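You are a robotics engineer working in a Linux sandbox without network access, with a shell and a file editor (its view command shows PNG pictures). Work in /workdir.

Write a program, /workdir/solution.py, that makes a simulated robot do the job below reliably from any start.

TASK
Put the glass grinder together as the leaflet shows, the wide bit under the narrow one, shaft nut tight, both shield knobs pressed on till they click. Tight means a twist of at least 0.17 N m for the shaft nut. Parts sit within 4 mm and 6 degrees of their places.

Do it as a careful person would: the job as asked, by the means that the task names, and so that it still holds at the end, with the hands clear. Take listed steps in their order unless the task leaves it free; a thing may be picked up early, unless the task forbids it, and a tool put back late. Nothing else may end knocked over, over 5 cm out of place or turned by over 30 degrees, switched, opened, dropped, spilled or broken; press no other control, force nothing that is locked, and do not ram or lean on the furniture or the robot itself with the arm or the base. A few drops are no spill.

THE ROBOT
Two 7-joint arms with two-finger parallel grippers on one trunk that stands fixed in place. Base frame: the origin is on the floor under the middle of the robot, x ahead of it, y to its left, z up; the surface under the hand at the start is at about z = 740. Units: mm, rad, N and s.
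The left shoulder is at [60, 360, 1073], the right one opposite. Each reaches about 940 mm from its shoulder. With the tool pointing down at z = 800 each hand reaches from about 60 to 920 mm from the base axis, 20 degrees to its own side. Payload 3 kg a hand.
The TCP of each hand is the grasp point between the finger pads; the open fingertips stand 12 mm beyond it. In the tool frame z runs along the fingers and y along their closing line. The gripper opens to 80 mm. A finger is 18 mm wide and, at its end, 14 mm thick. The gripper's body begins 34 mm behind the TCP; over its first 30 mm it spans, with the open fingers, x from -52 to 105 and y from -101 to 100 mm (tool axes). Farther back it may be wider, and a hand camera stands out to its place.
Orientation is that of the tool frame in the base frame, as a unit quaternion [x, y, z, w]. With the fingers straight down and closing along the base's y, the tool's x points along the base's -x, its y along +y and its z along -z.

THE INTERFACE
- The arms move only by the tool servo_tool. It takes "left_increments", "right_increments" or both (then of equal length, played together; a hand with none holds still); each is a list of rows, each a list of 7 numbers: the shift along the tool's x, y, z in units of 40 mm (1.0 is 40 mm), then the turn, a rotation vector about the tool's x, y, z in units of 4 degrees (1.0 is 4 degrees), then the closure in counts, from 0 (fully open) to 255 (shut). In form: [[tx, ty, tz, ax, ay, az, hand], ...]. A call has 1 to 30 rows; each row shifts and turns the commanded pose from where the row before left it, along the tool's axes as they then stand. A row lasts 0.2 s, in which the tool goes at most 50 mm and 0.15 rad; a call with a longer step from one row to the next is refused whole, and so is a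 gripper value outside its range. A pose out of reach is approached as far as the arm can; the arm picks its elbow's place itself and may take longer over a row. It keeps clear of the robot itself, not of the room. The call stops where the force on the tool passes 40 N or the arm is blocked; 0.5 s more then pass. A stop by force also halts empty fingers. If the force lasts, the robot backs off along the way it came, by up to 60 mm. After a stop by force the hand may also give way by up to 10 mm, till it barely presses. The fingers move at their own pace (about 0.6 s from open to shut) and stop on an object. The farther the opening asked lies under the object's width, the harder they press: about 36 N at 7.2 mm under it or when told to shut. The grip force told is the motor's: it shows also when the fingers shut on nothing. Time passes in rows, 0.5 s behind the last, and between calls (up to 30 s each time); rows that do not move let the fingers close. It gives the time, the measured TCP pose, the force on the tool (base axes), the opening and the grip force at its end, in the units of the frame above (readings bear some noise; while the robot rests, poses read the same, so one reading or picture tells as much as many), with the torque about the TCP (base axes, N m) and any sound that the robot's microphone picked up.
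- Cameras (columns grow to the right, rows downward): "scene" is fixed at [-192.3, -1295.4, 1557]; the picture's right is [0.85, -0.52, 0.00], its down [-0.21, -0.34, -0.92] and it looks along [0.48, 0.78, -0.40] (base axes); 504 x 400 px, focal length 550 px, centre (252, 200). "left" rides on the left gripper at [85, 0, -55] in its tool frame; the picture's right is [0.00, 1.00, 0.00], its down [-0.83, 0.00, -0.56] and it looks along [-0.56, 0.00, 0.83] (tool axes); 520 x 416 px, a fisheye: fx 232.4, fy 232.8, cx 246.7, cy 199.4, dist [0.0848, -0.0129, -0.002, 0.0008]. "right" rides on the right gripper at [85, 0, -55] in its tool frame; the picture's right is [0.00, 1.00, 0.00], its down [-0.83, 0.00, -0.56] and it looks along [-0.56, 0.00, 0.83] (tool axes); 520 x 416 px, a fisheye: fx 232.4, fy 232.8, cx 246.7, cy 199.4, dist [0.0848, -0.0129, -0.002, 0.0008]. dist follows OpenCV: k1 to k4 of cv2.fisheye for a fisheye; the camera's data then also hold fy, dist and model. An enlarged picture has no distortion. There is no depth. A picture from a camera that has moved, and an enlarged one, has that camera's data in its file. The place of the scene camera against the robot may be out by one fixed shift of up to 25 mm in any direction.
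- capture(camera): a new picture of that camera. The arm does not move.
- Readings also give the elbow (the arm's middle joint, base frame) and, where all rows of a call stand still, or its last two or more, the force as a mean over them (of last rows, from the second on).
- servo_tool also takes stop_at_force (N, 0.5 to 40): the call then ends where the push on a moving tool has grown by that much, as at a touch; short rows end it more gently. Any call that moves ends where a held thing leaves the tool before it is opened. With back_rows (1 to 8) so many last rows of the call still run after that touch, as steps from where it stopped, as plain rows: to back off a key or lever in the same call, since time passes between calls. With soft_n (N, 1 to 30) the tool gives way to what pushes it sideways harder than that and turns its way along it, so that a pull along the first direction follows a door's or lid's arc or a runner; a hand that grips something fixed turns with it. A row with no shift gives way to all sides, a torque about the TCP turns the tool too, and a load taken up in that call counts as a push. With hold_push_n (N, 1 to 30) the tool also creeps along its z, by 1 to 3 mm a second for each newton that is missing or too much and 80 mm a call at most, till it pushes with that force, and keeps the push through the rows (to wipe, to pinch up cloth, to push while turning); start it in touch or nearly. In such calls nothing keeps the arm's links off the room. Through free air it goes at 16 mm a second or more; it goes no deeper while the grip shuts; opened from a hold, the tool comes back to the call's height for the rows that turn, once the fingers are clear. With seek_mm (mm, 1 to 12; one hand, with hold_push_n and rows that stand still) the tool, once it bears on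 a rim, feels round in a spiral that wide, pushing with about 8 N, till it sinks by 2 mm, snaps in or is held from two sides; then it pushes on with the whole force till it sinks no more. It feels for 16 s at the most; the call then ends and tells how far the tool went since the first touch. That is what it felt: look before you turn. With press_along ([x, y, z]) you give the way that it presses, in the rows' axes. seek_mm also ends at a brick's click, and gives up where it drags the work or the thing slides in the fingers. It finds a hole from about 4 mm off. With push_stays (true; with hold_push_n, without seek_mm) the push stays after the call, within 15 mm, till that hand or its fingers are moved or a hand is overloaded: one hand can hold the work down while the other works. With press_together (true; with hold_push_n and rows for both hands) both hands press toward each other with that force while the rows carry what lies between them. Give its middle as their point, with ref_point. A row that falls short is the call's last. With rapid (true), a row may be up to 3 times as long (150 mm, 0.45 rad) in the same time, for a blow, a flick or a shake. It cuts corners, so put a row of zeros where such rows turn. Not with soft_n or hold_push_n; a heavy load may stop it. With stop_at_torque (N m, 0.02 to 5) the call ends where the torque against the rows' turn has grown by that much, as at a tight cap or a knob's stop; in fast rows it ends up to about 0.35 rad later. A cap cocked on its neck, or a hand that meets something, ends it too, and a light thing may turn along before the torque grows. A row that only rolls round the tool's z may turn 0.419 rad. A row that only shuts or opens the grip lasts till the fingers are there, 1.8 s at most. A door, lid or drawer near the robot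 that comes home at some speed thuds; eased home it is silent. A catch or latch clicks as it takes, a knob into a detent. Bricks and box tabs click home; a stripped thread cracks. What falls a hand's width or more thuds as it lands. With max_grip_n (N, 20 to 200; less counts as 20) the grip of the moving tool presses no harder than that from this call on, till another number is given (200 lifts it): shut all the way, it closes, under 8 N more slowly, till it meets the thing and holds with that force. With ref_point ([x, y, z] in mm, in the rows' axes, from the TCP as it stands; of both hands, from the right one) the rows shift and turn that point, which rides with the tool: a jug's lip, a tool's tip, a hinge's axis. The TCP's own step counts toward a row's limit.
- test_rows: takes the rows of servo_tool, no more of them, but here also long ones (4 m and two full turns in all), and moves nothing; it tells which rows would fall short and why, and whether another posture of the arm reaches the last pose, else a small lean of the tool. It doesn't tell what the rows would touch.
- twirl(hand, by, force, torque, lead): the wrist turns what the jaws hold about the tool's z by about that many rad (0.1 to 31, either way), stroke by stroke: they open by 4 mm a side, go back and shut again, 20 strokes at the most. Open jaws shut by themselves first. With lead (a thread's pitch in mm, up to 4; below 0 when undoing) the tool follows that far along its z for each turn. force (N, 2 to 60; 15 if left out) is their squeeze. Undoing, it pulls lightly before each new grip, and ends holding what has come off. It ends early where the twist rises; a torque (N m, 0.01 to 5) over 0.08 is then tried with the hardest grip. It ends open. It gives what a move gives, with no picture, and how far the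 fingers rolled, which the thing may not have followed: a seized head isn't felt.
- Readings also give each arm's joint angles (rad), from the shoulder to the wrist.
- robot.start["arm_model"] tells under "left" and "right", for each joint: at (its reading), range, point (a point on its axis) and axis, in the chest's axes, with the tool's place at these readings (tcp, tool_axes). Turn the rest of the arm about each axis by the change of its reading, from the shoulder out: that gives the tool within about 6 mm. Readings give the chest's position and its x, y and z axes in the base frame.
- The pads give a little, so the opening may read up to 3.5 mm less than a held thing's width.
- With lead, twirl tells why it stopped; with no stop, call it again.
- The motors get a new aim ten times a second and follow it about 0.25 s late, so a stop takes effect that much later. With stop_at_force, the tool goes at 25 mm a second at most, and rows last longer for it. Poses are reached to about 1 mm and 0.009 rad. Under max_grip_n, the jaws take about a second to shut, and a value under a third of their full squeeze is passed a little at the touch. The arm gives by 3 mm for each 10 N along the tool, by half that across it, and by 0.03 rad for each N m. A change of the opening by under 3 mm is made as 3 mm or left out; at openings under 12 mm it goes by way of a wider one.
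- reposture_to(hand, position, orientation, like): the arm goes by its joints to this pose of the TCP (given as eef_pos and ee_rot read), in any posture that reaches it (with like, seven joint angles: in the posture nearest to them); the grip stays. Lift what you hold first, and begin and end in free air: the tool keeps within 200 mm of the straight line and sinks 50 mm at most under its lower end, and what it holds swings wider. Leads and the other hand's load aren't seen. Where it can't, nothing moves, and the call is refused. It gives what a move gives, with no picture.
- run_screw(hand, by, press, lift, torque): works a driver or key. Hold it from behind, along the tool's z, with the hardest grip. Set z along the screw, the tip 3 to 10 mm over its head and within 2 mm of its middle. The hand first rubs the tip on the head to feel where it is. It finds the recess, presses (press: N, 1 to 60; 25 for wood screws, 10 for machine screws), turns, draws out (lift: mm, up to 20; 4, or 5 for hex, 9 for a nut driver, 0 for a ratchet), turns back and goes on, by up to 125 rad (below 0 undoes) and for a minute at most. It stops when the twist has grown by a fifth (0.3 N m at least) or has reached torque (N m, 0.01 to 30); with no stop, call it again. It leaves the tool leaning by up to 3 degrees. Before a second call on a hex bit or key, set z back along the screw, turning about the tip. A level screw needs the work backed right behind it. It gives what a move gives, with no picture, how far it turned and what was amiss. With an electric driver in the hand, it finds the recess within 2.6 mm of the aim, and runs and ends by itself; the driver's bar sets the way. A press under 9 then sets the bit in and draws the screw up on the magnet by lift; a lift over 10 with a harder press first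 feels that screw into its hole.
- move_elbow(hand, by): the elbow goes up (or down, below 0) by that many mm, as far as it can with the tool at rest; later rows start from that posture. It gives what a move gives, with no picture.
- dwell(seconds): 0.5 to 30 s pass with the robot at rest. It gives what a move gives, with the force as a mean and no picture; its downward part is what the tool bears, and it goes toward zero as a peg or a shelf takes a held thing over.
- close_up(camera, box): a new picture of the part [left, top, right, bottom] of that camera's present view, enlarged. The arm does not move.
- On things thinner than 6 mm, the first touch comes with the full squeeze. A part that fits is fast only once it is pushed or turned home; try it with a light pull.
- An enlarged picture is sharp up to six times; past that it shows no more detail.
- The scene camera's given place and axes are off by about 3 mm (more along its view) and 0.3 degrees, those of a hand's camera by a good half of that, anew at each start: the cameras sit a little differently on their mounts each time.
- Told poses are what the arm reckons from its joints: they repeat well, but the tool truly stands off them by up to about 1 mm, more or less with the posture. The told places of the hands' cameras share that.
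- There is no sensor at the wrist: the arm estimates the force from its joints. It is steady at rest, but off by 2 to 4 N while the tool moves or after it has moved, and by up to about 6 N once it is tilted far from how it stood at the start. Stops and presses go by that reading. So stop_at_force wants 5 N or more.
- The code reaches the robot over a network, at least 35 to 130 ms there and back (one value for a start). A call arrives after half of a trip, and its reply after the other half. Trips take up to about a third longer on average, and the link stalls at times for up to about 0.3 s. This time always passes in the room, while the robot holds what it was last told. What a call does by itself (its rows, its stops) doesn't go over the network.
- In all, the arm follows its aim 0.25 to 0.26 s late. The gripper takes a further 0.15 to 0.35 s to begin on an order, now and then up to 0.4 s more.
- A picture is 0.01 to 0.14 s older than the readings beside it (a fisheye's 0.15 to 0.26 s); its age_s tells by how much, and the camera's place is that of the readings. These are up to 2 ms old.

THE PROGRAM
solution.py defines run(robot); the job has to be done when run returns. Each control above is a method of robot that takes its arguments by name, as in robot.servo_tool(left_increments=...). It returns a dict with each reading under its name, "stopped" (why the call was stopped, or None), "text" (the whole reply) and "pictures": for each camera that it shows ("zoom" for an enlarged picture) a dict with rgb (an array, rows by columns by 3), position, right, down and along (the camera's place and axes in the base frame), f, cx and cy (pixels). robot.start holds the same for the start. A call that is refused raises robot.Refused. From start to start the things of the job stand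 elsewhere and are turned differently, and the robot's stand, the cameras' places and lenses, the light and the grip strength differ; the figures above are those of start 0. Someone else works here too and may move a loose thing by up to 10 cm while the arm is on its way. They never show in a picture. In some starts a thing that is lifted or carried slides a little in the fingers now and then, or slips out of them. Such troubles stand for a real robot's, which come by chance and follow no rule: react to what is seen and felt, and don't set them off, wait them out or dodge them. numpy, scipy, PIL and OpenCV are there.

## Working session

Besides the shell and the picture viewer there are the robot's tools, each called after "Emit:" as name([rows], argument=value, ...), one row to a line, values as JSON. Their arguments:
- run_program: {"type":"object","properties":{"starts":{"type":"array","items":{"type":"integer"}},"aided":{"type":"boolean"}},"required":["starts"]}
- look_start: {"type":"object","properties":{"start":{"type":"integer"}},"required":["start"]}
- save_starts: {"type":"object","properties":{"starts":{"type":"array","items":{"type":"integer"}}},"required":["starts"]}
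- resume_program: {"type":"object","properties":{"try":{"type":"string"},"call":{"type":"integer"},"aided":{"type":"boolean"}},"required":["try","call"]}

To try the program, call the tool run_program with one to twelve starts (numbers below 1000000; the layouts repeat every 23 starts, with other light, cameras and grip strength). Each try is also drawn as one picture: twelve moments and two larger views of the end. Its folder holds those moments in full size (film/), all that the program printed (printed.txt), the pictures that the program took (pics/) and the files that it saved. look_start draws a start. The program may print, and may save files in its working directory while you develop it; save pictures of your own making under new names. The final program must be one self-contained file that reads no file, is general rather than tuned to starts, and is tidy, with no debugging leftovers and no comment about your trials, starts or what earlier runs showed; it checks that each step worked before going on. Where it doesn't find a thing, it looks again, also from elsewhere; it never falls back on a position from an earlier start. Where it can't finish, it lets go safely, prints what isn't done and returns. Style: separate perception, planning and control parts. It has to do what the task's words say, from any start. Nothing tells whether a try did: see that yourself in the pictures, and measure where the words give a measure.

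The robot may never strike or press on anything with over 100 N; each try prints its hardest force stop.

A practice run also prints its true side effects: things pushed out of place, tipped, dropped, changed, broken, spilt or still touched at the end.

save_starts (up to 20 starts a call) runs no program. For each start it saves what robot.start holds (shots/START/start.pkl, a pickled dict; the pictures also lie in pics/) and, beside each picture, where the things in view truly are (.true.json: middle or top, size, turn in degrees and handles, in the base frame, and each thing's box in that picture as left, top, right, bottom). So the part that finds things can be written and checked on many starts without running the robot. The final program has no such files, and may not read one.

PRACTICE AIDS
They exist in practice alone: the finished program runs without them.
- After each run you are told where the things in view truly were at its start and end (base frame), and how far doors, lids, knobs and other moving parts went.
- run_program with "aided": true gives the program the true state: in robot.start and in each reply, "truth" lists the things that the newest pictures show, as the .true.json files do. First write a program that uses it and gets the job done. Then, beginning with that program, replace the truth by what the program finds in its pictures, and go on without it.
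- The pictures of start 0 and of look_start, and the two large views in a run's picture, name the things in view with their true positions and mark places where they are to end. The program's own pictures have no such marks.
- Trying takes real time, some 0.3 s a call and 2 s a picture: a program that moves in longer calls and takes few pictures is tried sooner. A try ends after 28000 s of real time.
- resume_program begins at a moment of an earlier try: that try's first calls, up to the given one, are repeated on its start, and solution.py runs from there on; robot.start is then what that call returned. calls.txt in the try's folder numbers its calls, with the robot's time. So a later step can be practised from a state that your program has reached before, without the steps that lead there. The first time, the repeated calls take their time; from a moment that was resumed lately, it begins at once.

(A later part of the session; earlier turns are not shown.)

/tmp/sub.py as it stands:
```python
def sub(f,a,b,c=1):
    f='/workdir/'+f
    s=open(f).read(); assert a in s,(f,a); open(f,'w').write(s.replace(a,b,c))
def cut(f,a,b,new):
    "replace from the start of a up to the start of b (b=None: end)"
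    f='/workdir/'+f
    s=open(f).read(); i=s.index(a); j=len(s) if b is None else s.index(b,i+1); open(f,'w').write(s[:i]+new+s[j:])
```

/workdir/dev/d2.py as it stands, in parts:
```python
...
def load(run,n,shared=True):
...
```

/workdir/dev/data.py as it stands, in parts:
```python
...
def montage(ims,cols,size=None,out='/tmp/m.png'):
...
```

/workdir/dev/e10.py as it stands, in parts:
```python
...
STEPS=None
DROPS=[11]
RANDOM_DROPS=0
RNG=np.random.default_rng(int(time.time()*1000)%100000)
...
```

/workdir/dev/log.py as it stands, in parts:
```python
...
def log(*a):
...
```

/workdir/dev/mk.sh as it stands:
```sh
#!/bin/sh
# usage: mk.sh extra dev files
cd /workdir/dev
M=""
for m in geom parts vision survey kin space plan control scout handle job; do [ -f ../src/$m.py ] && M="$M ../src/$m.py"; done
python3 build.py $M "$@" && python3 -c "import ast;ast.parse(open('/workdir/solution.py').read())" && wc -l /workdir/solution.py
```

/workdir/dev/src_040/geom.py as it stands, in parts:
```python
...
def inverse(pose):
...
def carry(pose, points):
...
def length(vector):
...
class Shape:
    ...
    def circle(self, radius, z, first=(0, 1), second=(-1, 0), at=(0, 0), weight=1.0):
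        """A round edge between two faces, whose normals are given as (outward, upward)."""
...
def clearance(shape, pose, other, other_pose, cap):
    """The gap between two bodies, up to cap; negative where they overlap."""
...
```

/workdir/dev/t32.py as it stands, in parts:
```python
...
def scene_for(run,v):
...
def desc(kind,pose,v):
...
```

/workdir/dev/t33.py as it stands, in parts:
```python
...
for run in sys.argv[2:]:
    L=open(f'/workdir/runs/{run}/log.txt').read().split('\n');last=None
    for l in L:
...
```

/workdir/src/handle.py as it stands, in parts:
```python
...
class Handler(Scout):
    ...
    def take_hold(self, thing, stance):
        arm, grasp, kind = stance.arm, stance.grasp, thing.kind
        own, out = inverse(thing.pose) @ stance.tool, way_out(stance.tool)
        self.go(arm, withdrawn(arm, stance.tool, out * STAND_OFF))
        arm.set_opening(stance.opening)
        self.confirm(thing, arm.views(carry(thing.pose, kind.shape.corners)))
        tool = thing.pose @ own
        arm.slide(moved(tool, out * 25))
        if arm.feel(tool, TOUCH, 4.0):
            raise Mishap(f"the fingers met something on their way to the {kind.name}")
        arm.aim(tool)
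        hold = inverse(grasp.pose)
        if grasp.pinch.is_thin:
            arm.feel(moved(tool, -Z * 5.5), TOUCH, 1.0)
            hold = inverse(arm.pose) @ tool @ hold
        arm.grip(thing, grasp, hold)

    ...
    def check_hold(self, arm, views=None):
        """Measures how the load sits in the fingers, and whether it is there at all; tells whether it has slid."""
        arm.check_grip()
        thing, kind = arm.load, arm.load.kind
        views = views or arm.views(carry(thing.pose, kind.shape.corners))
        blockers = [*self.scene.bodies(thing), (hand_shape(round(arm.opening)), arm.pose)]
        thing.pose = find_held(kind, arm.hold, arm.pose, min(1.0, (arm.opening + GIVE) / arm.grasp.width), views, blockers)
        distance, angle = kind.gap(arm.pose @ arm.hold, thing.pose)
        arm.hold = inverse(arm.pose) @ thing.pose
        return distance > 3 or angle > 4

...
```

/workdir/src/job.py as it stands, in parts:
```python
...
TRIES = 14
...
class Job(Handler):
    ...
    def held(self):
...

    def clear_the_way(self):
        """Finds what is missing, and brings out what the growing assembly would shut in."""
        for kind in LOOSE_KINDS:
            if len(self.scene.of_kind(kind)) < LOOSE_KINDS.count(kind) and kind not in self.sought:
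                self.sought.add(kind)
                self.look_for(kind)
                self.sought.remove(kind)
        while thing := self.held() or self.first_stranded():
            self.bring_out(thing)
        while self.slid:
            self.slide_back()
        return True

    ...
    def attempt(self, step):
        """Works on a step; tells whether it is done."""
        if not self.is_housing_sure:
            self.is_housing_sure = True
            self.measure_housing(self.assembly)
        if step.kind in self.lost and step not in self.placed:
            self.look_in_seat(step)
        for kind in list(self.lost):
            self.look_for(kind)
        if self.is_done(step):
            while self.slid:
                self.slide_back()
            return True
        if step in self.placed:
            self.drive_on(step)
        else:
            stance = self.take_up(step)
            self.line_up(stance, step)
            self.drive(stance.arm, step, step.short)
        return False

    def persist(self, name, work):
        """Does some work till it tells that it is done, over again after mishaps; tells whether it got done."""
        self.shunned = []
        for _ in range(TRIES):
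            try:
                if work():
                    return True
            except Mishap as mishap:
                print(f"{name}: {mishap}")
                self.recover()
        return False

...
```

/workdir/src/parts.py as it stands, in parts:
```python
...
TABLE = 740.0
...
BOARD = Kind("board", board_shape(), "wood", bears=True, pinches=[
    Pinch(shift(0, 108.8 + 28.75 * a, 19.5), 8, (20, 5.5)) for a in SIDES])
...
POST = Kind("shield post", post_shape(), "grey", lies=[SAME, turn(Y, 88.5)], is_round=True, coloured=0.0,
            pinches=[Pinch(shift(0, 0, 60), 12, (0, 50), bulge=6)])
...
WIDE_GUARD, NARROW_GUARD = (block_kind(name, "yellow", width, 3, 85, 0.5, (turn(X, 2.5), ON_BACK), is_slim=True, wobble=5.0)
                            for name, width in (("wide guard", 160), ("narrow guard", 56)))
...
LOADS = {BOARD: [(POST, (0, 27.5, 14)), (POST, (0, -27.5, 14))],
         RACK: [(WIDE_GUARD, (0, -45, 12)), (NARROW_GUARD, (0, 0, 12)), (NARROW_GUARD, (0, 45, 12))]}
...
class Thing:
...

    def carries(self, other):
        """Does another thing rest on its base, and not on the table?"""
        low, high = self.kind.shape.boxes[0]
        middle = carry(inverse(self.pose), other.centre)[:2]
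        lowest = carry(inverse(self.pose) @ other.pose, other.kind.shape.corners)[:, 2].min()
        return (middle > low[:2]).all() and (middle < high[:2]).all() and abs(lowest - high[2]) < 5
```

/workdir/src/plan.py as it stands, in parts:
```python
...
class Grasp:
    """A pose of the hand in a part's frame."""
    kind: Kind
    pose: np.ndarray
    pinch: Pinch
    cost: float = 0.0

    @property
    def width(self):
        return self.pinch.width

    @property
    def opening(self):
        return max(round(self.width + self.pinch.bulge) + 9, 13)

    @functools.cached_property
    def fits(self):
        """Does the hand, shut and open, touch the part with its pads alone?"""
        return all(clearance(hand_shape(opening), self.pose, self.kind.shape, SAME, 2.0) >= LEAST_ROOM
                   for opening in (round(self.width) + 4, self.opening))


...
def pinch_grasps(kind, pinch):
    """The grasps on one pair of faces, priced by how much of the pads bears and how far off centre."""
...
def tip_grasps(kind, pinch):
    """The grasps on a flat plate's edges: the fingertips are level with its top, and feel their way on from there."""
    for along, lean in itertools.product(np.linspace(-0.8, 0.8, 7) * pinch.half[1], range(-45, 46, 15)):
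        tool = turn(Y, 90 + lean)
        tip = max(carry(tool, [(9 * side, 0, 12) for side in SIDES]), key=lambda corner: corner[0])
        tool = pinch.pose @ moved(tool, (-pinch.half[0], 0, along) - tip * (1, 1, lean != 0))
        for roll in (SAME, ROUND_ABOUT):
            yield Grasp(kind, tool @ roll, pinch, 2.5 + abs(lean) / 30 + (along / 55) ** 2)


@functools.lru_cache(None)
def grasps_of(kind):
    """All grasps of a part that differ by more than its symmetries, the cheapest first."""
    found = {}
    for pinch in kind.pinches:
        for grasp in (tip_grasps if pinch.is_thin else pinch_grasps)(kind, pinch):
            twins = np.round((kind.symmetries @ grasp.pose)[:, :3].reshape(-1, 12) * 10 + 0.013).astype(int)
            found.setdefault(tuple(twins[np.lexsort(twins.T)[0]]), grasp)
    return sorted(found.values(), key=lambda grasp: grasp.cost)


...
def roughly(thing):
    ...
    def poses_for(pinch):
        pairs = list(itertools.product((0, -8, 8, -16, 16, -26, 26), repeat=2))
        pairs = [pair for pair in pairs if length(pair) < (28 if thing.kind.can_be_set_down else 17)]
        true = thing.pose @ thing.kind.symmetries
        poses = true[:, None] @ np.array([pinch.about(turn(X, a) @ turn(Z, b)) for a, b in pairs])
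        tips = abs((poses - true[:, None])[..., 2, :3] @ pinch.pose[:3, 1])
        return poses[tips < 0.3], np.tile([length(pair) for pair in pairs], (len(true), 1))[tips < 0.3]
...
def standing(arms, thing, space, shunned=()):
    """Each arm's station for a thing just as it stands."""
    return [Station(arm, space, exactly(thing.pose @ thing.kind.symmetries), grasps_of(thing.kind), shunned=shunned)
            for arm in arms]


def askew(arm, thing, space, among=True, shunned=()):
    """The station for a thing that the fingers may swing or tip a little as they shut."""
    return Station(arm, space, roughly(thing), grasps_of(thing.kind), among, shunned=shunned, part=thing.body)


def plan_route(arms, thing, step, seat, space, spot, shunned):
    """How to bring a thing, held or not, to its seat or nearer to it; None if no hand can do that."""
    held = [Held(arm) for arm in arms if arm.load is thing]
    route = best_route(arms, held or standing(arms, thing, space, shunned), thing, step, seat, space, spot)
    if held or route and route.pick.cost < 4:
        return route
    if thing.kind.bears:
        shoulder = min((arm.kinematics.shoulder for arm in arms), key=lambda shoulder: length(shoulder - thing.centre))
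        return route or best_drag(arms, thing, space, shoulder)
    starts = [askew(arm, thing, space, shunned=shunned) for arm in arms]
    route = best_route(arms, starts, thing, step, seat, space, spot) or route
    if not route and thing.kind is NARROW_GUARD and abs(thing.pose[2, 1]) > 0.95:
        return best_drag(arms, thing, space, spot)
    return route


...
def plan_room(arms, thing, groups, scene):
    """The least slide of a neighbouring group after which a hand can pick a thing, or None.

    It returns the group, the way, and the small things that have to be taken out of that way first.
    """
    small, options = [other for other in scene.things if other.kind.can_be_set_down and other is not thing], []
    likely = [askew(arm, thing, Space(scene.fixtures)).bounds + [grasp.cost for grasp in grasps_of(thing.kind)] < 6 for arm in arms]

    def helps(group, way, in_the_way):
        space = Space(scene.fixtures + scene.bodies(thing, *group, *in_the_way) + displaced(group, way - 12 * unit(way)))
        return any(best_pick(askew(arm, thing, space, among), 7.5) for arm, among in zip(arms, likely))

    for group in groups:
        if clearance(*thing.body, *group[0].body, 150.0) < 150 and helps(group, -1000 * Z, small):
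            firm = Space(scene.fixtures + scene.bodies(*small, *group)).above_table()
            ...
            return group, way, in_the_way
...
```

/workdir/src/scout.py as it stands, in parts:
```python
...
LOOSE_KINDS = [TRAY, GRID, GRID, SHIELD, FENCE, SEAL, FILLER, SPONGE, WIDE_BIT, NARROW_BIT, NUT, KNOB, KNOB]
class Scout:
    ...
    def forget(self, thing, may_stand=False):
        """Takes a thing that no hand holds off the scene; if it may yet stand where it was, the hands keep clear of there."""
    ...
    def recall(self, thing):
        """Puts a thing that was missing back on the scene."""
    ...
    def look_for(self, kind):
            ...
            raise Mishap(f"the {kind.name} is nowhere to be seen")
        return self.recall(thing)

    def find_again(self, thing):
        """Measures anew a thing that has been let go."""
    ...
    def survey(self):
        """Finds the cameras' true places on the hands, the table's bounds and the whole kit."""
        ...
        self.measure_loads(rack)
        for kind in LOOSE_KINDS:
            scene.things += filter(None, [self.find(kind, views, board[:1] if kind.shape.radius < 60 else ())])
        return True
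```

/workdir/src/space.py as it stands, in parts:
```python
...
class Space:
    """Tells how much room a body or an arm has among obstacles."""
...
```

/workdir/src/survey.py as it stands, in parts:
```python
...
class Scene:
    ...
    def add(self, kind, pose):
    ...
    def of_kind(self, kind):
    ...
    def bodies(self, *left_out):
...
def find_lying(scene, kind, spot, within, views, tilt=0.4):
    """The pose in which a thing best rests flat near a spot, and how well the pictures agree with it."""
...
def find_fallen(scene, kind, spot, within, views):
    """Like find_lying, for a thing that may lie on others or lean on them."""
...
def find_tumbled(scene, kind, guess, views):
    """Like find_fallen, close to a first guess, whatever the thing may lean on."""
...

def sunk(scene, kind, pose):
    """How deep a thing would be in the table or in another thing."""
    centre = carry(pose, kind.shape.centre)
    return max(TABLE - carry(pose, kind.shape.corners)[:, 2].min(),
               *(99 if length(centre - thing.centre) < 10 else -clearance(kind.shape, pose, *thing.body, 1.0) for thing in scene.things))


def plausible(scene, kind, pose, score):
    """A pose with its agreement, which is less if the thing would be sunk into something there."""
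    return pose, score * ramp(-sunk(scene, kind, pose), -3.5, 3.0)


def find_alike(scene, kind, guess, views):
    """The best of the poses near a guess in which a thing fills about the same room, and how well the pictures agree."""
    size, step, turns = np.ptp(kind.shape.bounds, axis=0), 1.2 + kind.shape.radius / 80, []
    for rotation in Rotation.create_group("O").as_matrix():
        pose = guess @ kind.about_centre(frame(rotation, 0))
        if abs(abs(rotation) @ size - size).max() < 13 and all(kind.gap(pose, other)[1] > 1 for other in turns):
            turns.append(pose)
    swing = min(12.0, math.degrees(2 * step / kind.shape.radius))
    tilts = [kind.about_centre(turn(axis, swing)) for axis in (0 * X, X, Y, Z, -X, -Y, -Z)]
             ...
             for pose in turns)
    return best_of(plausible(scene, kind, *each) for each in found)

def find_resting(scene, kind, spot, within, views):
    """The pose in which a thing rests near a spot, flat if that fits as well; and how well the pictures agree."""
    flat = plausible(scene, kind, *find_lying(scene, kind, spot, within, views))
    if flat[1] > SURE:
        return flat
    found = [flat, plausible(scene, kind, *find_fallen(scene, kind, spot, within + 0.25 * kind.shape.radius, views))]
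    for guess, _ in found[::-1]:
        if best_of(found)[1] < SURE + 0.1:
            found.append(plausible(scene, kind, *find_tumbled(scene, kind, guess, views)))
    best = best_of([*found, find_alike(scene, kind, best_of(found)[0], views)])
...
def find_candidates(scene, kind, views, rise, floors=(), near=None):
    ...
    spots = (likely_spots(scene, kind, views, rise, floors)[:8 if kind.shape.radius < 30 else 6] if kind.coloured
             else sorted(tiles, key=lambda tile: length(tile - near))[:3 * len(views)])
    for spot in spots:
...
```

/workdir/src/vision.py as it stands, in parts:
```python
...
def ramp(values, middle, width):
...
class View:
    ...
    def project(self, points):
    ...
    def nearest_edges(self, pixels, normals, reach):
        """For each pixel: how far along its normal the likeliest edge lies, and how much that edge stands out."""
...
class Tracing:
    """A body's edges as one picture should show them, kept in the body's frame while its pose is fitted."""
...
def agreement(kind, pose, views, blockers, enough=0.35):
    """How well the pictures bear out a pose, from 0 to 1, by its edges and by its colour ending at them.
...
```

```bash
cd /workdir/dev; sed -n 100,106p ../src/vision.py; sed -n 147,237p ../src/vision.py; cat > t37.py <<'EOF'
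from t32 import *
import survey
ims=[]
def go(run,kind,c,ns):
    vs=[load(run,k) for k in ns];sc=scene_for(run,vs[-1])
    old=survey.plausible;survey.plausible=lambda sc,k,p,s:(p,s*(sunk(sc,k,p)<8))
    pose,s=find_resting(sc,kind,np.array(c,float),10,vs);survey.plausible=old
    for view in vs:
        tracing = Tracing(kind.shape, pose, view, sc.bodies())
        pixels, normals, _ = view.normals(carry(pose, tracing.points), tracing.outward @ pose[:3, :3].T)
        slack = 0.6 + 0.3 * tracing.scale
        offsets, strength = view.nearest_edges(pixels, normals, max(2, round(2 * slack)))
        m=(ramp(strength, 0.018, 0.02) * np.exp(-0.5 * (offsets / slack) ** 2))
        lo=np.maximum(pixels.mean(0)-130,0).astype(int);im=cv2.resize(view.rgb[lo[1]:lo[1]+260,lo[0]:lo[0]+260,::-1].copy(),None,fx=2,fy=2,interpolation=cv2.INTER_CUBIC)
        for p,a,st in zip(pixels,m,strength): cv2.circle(im,tuple(((p-lo+0.5)*2).astype(int)),1,(0,255,0) if a>0.6 else (0,0,255) if st>0.02 else (255,0,0),-1)
        big=np.zeros((520,520,3),np.uint8);big[:im.shape[0],:im.shape[1]]=im;ims.append(big)
go('041_start2',POST,(712,-68,759),[107,108,109])
go('041_start9',POST,(838,126,747),[104,105,106])
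montage(ims,3,520)
EOF
python3 t37.py
```

```text
    @functools.lru_cache(5)
    def slopes(self):
        """Gradients of the tones along the columns and along the rows."""
        return gradients(cv2.GaussianBlur(tones(self.rgb), (0, 0), 0.9))

    @functools.lru_cache(5)
    def outline(self, shape, pose, blockers, most):
        """A body's edges as seen here: points, outward ways, weights, which are contours; and the share in sight."""
        edges = shape.edges[self.shows(self.project(carry(pose, shape.edges[:, :3])))]
        some = edges[::math.ceil(len(edges) / (2.5 * most)) | 1]
        points, outward, weights, contour = shape.outline(some, carry(inverse(pose), self.eye))
        points, outward = carry(pose, points), outward @ pose[:3, :3].T
        free = self.unhidden(points, blockers)
        share = weights[free].sum() / (weights.sum() + 1e-9) * len(edges) / len(shape.edges)
        return points[free], outward[free], weights[free], contour[free], share

    def normals(self, points, outward):
        """Where edges lie in the picture, their outward normals there, and how these shift as the edges move."""
        pose = self.pose
        local, out = (points - pose[:3, 3]) @ pose[:3, :3], outward @ pose[:3, :3]
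        normals = unit(out[:, :2])
        flat = local[:, :2] / local[:, 2:]
        pull = np.column_stack([normals, -(normals * flat).sum(1)]) * self.focal / local[:, 2:]
        return flat * self.focal + self.middle, normals, pull @ pose[:3, :3].T

    def nearest_edges(self, pixels, normals, reach):
        """For each pixel: how far along its normal the likeliest edge lies, and how much that edge stands out."""
        side = 5
        steps = np.arange(-reach - side, reach + side + 1, dtype=np.float32)
        normals, pixels = normals.astype(np.float32), pixels.astype(np.float32)
        probes = pixels[:, None] + steps[:, None] * normals[:, None]
        aside = (normals[:, ::-1] * np.float32([-2, 2]))[:, None]
        columns, rows = (sample(slope, probes - aside) + sample(slope, probes) + sample(slope, probes + aside)
                         for slope in self.slopes())
        cosine, sine = normals[:, None, :1] / 3, normals[:, None, 1:] / 3
        across, along = (np.sqrt(np.einsum("ijk,ijk->ij", slope, slope))
                         for slope in (columns * cosine + rows * sine, rows * cosine - columns * sine))
        inner = across[:, side:-side]
        strength = inner - np.minimum(across[:, :-2 * side], across[:, 2 * side:])
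        peaks = ((inner >= across[:, side - 1:-side - 1]) & (inner > across[:, side + 1:1 - side])
                 & (inner > 2 * along[:, side:-side]) & (strength > 0.008))
        merit = np.sqrt(peaks * strength) * np.exp(-0.5 * (steps[side:-side] / (0.6 * reach)) ** 2)
        index, best = np.arange(len(pixels)), merit.argmax(1)
        before, peak, after = (across[index, best + side + k] for k in (-1, 0, 1))
        offsets = steps[best + side] + np.clip(0.5 * (before - after) / (before - 2 * peak + after - 1e-9), -0.5, 0.5)
        return offsets, (strength * peaks)[index, best]

    def responses(self, colour, centre, radius, step):
        """Maps around a ball for a search in steps: edges in 8 ways, the colour's slope, their corner and scale."""
        scale, middle = self.scale(centre), self.project(centre)
        half = 1.5 * radius * scale + 10
        left, top = np.clip(middle - half, 0, self.size - 24).astype(int)
        right, bottom = np.clip(middle + half, (left + 24, top + 24), self.size).astype(int)
        factor = min(1.0, 1.5 / (step * scale))
        image, mask = (cv2.resize(whole, None, fx=factor, fy=factor, interpolation=cv2.INTER_AREA) for whole in
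                       (tones(self.rgb[top:bottom, left:right]), self.mask(colour)[top:bottom, left:right]))
        columns, rows = gradients(cv2.GaussianBlur(image, (0, 0), 0.7))
        xx, xy, yy = (np.einsum("ijk,ijk->ij", a, b) for a, b in ((columns, columns), (columns, rows), (rows, rows)))
        energy = [np.sqrt(abs(xx + yy + (xx - yy) * math.cos(k * math.pi / 4) + 2 * xy * math.sin(k * math.pi / 4)) / 2)
                  for k in range(8)]
        edges = [np.maximum(energy[k] - 1.5 * energy[(k + 4) % 8], 0) for k in range(8)]
        blur = max(0.6, 0.6 * step * scale * factor)
        edges = np.array([cv2.GaussianBlur(edge / (edge + 0.045), (0, 0), blur) for edge in edges])
        return edges, gradients(cv2.GaussianBlur(mask, (0, 0), 1.3 * blur) * 3.3 * blur), (left, top), factor


def balanced(weights, normals):
    """Weights that sum to 1, in which the few edges that run across the rest count for more."""
    spread = normals.T @ (normals * weights[:, None]) / weights.sum() + 0.08 * np.eye(2)
    weights = weights * (normals @ np.linalg.inv(spread) * normals).sum(1)
    return weights / weights.sum()


class Tracing:
    """A body's edges as one picture should show them, kept in the body's frame while its pose is fitted."""

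    def __init__(self, shape, pose, view, blockers):
        self.view, self.radius = view, shape.radius
        hiding = view.in_the_way(blockers, carry(pose, shape.centre), shape.radius)
        points, outward, self.weights, self.contour, self.share = view.outline(shape, pose, hiding, 150 + 2 * shape.radius)
        self.points, self.outward = carry(inverse(pose), points), outward @ pose[:3, :3]
        self.scale = view.scale(carry(pose, shape.centre))

    def __bool__(self):
        return len(self.points) >= 4

    def terms(self, pose, reach):
        """What the picture says about a pose: edge points, their shift per mm, their misses (mm) and weights."""
        points = carry(pose, self.points)
        pixels, normals, pull = self.view.normals(points, self.outward @ pose[:3, :3].T)
        span = max(2, round(reach * self.scale))
        offsets, strength = self.view.nearest_edges(pixels, normals, span)
        # The samples of one picture share their errors, so together they count for a few only.
        worth = min(1.0, (8 + self.radius / 4) / self.weights.sum()) / (0.1 + 0.25 / self.scale) ** 2
        weights = worth * self.weights * strength / (strength + 0.025) / (1 + (offsets / (0.35 * span)) ** 2)
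        return points, pull / self.scale, offsets / self.scale, weights
```

View /tmp/m.png

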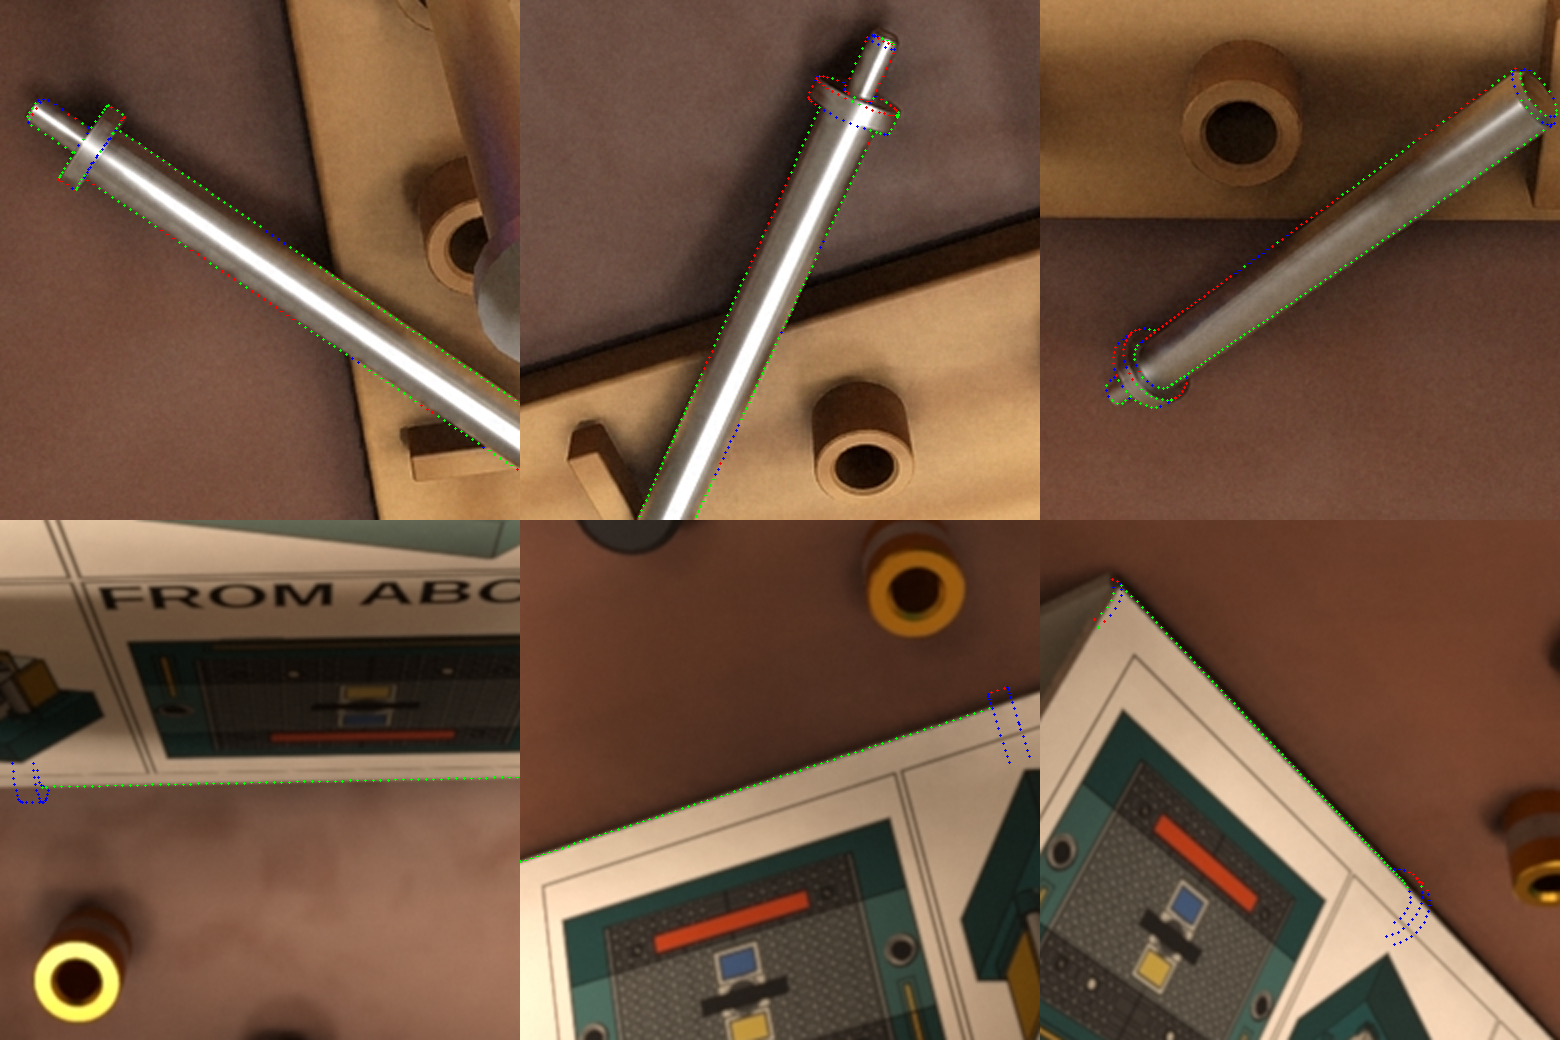

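```bash
cd /workdir/dev; sed -n 205,247p ../src/geom.py; sed -n 308,318p ../src/geom.py
```

```text
    def corners(self):
        """The corners of its convex hull."""
        return self.skin[ConvexHull(self.skin).vertices]

    def cases(self):
        """The bounds of its boxes and of its rods."""
        radii = self.rods[:, 2:3]
        low, high = (np.hstack([self.rods[:, :2] + side * radii, self.rods[:, end, None]]) for side, end in ((-1, 3), (1, 4)))
        return np.vstack([self.boxes, np.stack([low, high], 1)])

    def pieces(self):
        """The eight corners of each of these cases."""
        picks = np.array(list(itertools.product((0, 1), repeat=3)))
        return self.cases[:, picks, np.arange(3)]

    def extent(self, pose):
        """The middle and the half sizes of an upright box around the body in a pose."""
        return np.array([carry(pose, self.centre), abs(pose[:3, :3]) @ (self.bounds[1] - self.centre)])

    def distance(self, points, margin=np.inf):
        """How far each point (own frame) is from the body, up to a margin; negative inside."""
        near = ((self.cases[:, 0] < points.max(0) + margin) & (self.cases[:, 1] > points.min(0) - margin)).all(1)
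        boxes, rods = self.boxes[near[:len(self.boxes)]], self.rods[near[len(self.boxes):]]
        x, y, z = points.T[:, None]
        gaps, least = [], np.full(len(points), margin)
        if len(boxes):
            low, high = boxes.transpose(1, 2, 0)[..., None]
            gaps.append([np.maximum(low[k] - values, values - high[k]) for k, values in enumerate((x, y, z))])
        if len(rods):
            u, v, radius, low, high = rods.T[..., None]
            gaps.append([np.sqrt((x - u) ** 2 + (y - v) ** 2) - radius, np.maximum(low - z, z - high)])
        for beyond in gaps:
            outside = np.sqrt(sum(np.maximum(each, 0) ** 2 for each in beyond))
            least = np.minimum(least, (outside + np.minimum(functools.reduce(np.maximum, beyond), 0)).min(0))
        return least

    def near(self, points, margin):
        """Those of the points (own frame) that lie within a margin of its bounds."""
        inside = abs(points - self.centre) < self.bounds[1] - self.centre + margin
        return points[inside[:, 0] & inside[:, 1] & inside[:, 2]]



def clearance(shape, pose, other, other_pose, cap):
    """The gap between two bodies, up to cap; negative where they overlap."""
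    relative = inverse(pose) @ other_pose
    least = cap
    for body, points in ((shape, carry(relative, other.skin)), (other, carry(inverse(relative), shape.skin))):
        points = body.near(points, max(least, 0.0))
        if len(points):
            least = min(least, body.distance(points, max(least, 0.0)).min())
    return least
```

```bash
cd /workdir/dev; cat > t38.py <<'EOF'
from t32 import *
import survey,re
def go(run,kind,c,ns):
    vs=[load(run,k) for k in ns];sc=scene_for(run,vs[-1])
    old=survey.plausible;survey.plausible=lambda sc,k,p,s:(p,s*(sunk(sc,k,p)<8))
    p,s=find_resting(sc,kind,np.array(c,float),10,vs);survey.plausible=old
    print(run,ns,'%.2f'%s,[round(float(Tracing(kind.shape,p,v,sc.bodies()).share),2) for v in vs])
go('041_start2',POST,(712,-68,759),[96,97,98])
go('041_start2',POST,(712,-68,759),[107,108,109])
go('041_start2',POST,(853,138,747),[110,111,112])
go('041_start9',POST,(838,126,747),[104,105,106])
for run in ('040_start9','040_start0','040_start6','040_start16','040_start2'):
    txt=open(f'/workdir/runs/{run}/log.txt').read();part=txt[txt.index('===== shield post'):txt.index('===== eye shield')]
    for m in re.finditer(r'SEATED.* s ([\d.]+) .*\[([\d, ]+)\]$',part,re.M):
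        vs=[load(run,int(n)) for n in m[2].split(',')];v=vs[-1];th=min((t for t in v.things if t.kind is POST),key=lambda t:length(v.project(t.centre)-v.size/2))
        print(run,m[1],[round(float(Tracing(POST.shape,th.pose,u,[t.body for t in v.things if t is not th]).share),2) for u in vs])
EOF
python3 t38.py
```

```text
041_start2 [96, 97, 98] 0.49 [1.0, 1.0, 0.89]
041_start2 [107, 108, 109] 0.55 [1.0, 1.0, 1.0]
041_start2 [110, 111, 112] 0.42 [0.39, 0.47, 0.43]
041_start9 [104, 105, 106] 0.54 [0.44, 0.5, 0.51]
040_start9 0.64 [0.83, 0.83]
040_start9 0.73 [0.83, 0.83]
040_start0 0.69 [0.83, 0.83]
040_start0 0.64 [0.84, 0.83]
040_start6 0.69 [0.84, 0.83]
040_start6 0.69 [0.83, 0.83]
040_start16 0.67 [0.83, 0.83]
040_start16 0.66 [0.83, 0.83]
040_start2 0.60 [0.82, 0.82]
040_start2 0.73 [0.83, 0.83]
```

```bash
cd /tmp; cat > /tmp/ed.py <<'EOF'
from sub import *
S='src/survey.py'
cut(S,'def sunk(','def find_alike','''def sunk(scene, kind, pose):
    """How deep a thing would be in the table or in another thing; less in light ones, which may have been pushed aside."""
    depths = [TABLE - carry(pose, kind.shape.corners)[:, 2].min()]
    for other in scene.things:
        depth = -clearance(kind.shape, pose, *other.body, 1.0)
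        if length(carry(pose, kind.shape.centre) - other.centre) < 10 and kind.colour == other.kind.colour:
            depth = math.inf
        elif other.kind.can_be_set_down or other.kind is BOARD and kind is POST and pose[2, 2] > 0.99:
            depth = min(depth, 2.5)
        depths.append(depth - 2.5 * (other.kind in LOADS))
    return max(depths)


def plausible(scene, kind, pose, views):
    """A pose with its agreement, which is less if the thing would be sunk into something, or colourless and half hidden."""
    score = agreement(kind, pose, views, scene.bodies(), 0.35 if kind.coloured else 0.8)
    return pose, score * ramp(-sunk(scene, kind, pose), -3.5, 3.0)


''')
sub(S,'plausible(scene, kind, *each) for each in found','plausible(scene, kind, pose, views) for pose, _ in found')
sub(S,'plausible(scene, kind, *find_lying(scene, kind, spot, within, views))','plausible(scene, kind, find_lying(scene, kind, spot, within, views)[0], views)')
sub(S,'plausible(scene, kind, *find_fallen(scene, kind, spot, within + 0.25 * kind.shape.radius, views))','plausible(scene, kind, find_fallen(scene, kind, spot, within + 0.25 * kind.shape.radius, views)[0], views)')
sub(S,'plausible(scene, kind, *find_tumbled(scene, kind, guess, views))','plausible(scene, kind, find_tumbled(scene, kind, guess, views)[0], views)')
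sub(S,'key=lambda tile: length(tile - near))','key=lambda tile: length(tile - (tiles.mean(0) if near is None else near)))')
C='src/scout.py'
sub(C,'''        return self.recall(thing)

    def find_again''','''        for other in [other for other in self.scene.things if other.kind.can_be_set_down]:
            if clearance(*thing.body, *other.body, 1.0) < -2.5:
                self.forget(other)
        return self.recall(thing)

    def find_again''')
J='src/job.py'
cut(J,'''        for kind in LOOSE_KINDS:
            if len(self.scene.of_kind(kind))''','        while thing := self.held()','''        for kind in LOOSE_KINDS:
            if len(self.scene.of_kind(kind)) < LOOSE_KINDS.count(kind):
                self.seek(kind)
''')
sub(J,'''    def clear_the_way(self):''','''    def seek(self, kind):
        """Looks for a missing thing, unless that has just been in vain."""
        if kind not in self.sought:
            self.sought.add(kind)
            self.look_for(kind)
            self.sought.remove(kind)

    def clear_the_way(self):''')
sub(J,'''        for kind in list(self.lost):
            self.look_for(kind)''','''        for kind in list(self.lost):
            self.seek(kind)''')
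sub(J,'''        self.shunned = []
        for _ in range(TRIES)''','''        self.shunned, self.sought = [], set()
        for _ in range(TRIES)''')
L='src/plan.py'
sub(L,'''        pairs = list(itertools.product((0, -8, 8, -16, 16, -26, 26), repeat=2))
''','''        angles = (0, -8, 8, -16, 16, -26, 26)
        pairs = itertools.product(angles[:1] if pinch.is_thin else angles, angles)
''')
sub('src/handle.py','hold = inverse(arm.pose) @ tool @ hold','hold = inverse(arm.pose) @ thing.pose')
EOF
python3 /tmp/ed.py; cd /workdir/dev; cat > t39.py <<'EOF'
from t32 import *
def go(run,kind,c,ns):
    vs=[load(run,k) for k in ns];sc=scene_for(run,vs[-1])
    p,s=find_resting(sc,kind,np.array(c,float),10,vs);print(run,ns,'%.2f'%s,desc(kind,p,vs[-1]))
go('041_start2',POST,(712,-68,759),[96,97,98])
go('041_start2',POST,(712,-68,759),[107,108,109])
go('041_start2',POST,(853,138,747),[110,111,112])
go('041_start9',POST,(838,126,747),[104,105,106])
go('041_start9',POST,(635,-45,817),[93,94])
go('041_start16',NARROW_GUARD,(774,16,741),[81,82])
EOF
python3 t39.py
```

```text
041_start2 [96, 97, 98] 0.49 [712.3 -68.2 758.7] yaw 173 tilt 101 err [-0.7  0.8  0.7] true tilt 100
041_start2 [107, 108, 109] 0.55 [712.3 -68.3 758.9] yaw -158 tilt 101 err [-0.7  0.7  0.9] true tilt 100
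041_start2 [110, 111, 112] 0.19 [853.1 141.4 746.9] yaw 90 tilt 89 err [140.1 210.4 -11.1] true tilt 100
041_start9 [104, 105, 106] 0.32 [838.4 126.5 746.7] yaw 89 tilt 90 err [204.4 117.5 -71.3] true tilt 0
041_start9 [93, 94] 0.68 [635.6 -45.2 817.4] yaw -7 tilt 0 err [ 0.6  0.8 -0.6] true tilt 0
041_start16 [81, 82] 0.76 [774.   15.6 741.2] yaw 15 tilt 91 err [-0.   0.6  0.2] true tilt 90
```

```bash
cd /tmp; cat > /tmp/ed.py <<'EOF'
from sub import *
L='src/plan.py'
sub(L,'''    cost: float = 0.0

    @property
    def width''','''    cost: float = 0.0
    is_by_tips: bool = False

    @property
    def width''')
sub(L,'2.5 + abs(lean) / 30 + (along / 55) ** 2)','2.5 + abs(lean) / 30 + (along / 55) ** 2, True)')
sub(L,'def grasps_of(kind):','def grasps_of(kind, lies_flat=False):')
sub(L,'for grasp in (tip_grasps if pinch.is_thin else pinch_grasps)(kind, pinch):','for grasp in itertools.chain(pinch_grasps(kind, pinch), tip_grasps(kind, pinch) if lies_flat and pinch.is_thin else ()):')
sub(L,'grasps_of(thing.kind), shunned=shunned)','grasps_of(thing.kind, thing.is_flat_guard), shunned=shunned)')
sub(L,'grasps_of(thing.kind), among, shunned','grasps_of(thing.kind, thing.is_flat_guard), among, shunned')
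sub(L,'''    likely = [askew(arm, thing, Space(scene.fixtures)).bounds + [grasp.cost for grasp in grasps_of(thing.kind)] < 6 for arm in arms]
''','''    unhindered = [askew(arm, thing, Space(scene.fixtures)) for arm in arms]
    likely = [station.bounds + [grasp.cost for grasp in station.grasps] < 6 for station in unhindered]
''')
sub(L,'if not route and thing.kind is NARROW_GUARD and abs(thing.pose[2, 1]) > 0.95:','if not route and thing.kind is NARROW_GUARD and thing.is_flat_guard:')
sub('src/parts.py','''    def carries(self, other):''','''    @property
    def is_flat_guard(self):
        return self.kind in (WIDE_GUARD, NARROW_GUARD) and abs(self.pose[2, 1]) > 0.9

    def carries(self, other):''')
sub('src/handle.py','if grasp.pinch.is_thin:','if grasp.is_by_tips:')
EOF
python3 /tmp/ed.py; cd /workdir/dev; export OMP_NUM_THREADS=1 OPENBLAS_NUM_THREADS=1; (timeout 570 python3 t22.py s3 s7 s8 s11 > /tmp/a.txt 2>&1 &  timeout 570 python3 t22.py s13 s14 s15 s18 > /tmp/b.txt 2>&1; wait); cat /tmp/a.txt /tmp/b.txt
```

```text
s3 tray:l1 seal:l2>regrip block:rr10>r6 sponge:l1 bit:l2 bit:l9 nut:l2 grid:l2 grid:l4 fence:l1 guard:r4 guard:r2 guard:rh5 post:r1 post:l1 shield:l0 knob:l1 knob:l2
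s7 tray:l1 seal:l1>regrip block:rr3>l1 sponge:r5 bit:l5 bit:r4 nut:rr4>l1 grid:l2 grid:l3 fence:l1 guard:r1 guard:l2 guard:r0 post:l1 post:r1 shield:l0 knob:l2 knob:r1
s8 OUT-seal:housing[0,30]>rr5(10s) OUT-bit:housing[0,30]>rr7(19s) tray:l1 seal:l1>regrip block:lr7>r1 sponge:rr11>rr5>l0 bit:l2 bit:r1 nut:rr4>l1 grid:l2 grid:ld23>l1 fence:r1 guard:r2 guard:r2 guard:r1 post:l1 post:r1 shield:l0 knob:l2 knob:l2
s11 tray:l1 seal:l2>regrip block:r3 sponge:rr3>l0 bit:r3 bit:r6 nut:r2 grid:l1 grid:ld23>l1 fence:lh5 guard:r3 guard:r1 guard:r3 post:r1 post:l1 shield:l0 knob:r1 knob:l2
s13 tray:l1 seal:l1>regrip block:rr8>r1 sponge:l6 bit:r3 bit:r1 nut:rr4>l1 grid:l2 grid:ld22>l2 fence:MISSING guard:r1 guard:r2 guard:r1 post:r1 post:r1 shield:l0 knob:r2 knob:r1
s14 tray:l1 seal:l1>regrip block:lr4>l1 sponge:r1 bit:r2 bit:l1 nut:l1 grid:l1 grid:l2 fence:rh7 guard:r1 guard:r1 guard:r2 post:r1 post:l1 shield:l0 knob:r1 knob:r3
s15 tray:l1 seal:l1>regrip block:r3 sponge:lr6>l0 bit:l3 bit:r3 nut:l1 grid:l2 grid:l3 fence:l1 guard:r5 guard:l4 guard:r1 post:l1 post:r1 shield:l0 knob:l1 knob:r5
s18 tray:l1 seal:lr10>l4>regrip block:r4 sponge:rr3>l0 bit:l2 bit:r2 nut:l1 grid:l2 grid:l2 fence:lh9 guard:r4 guard:rh4 guard:r1 post:l1 post:r1 shield:l0 knob:r3 knob:r2
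```

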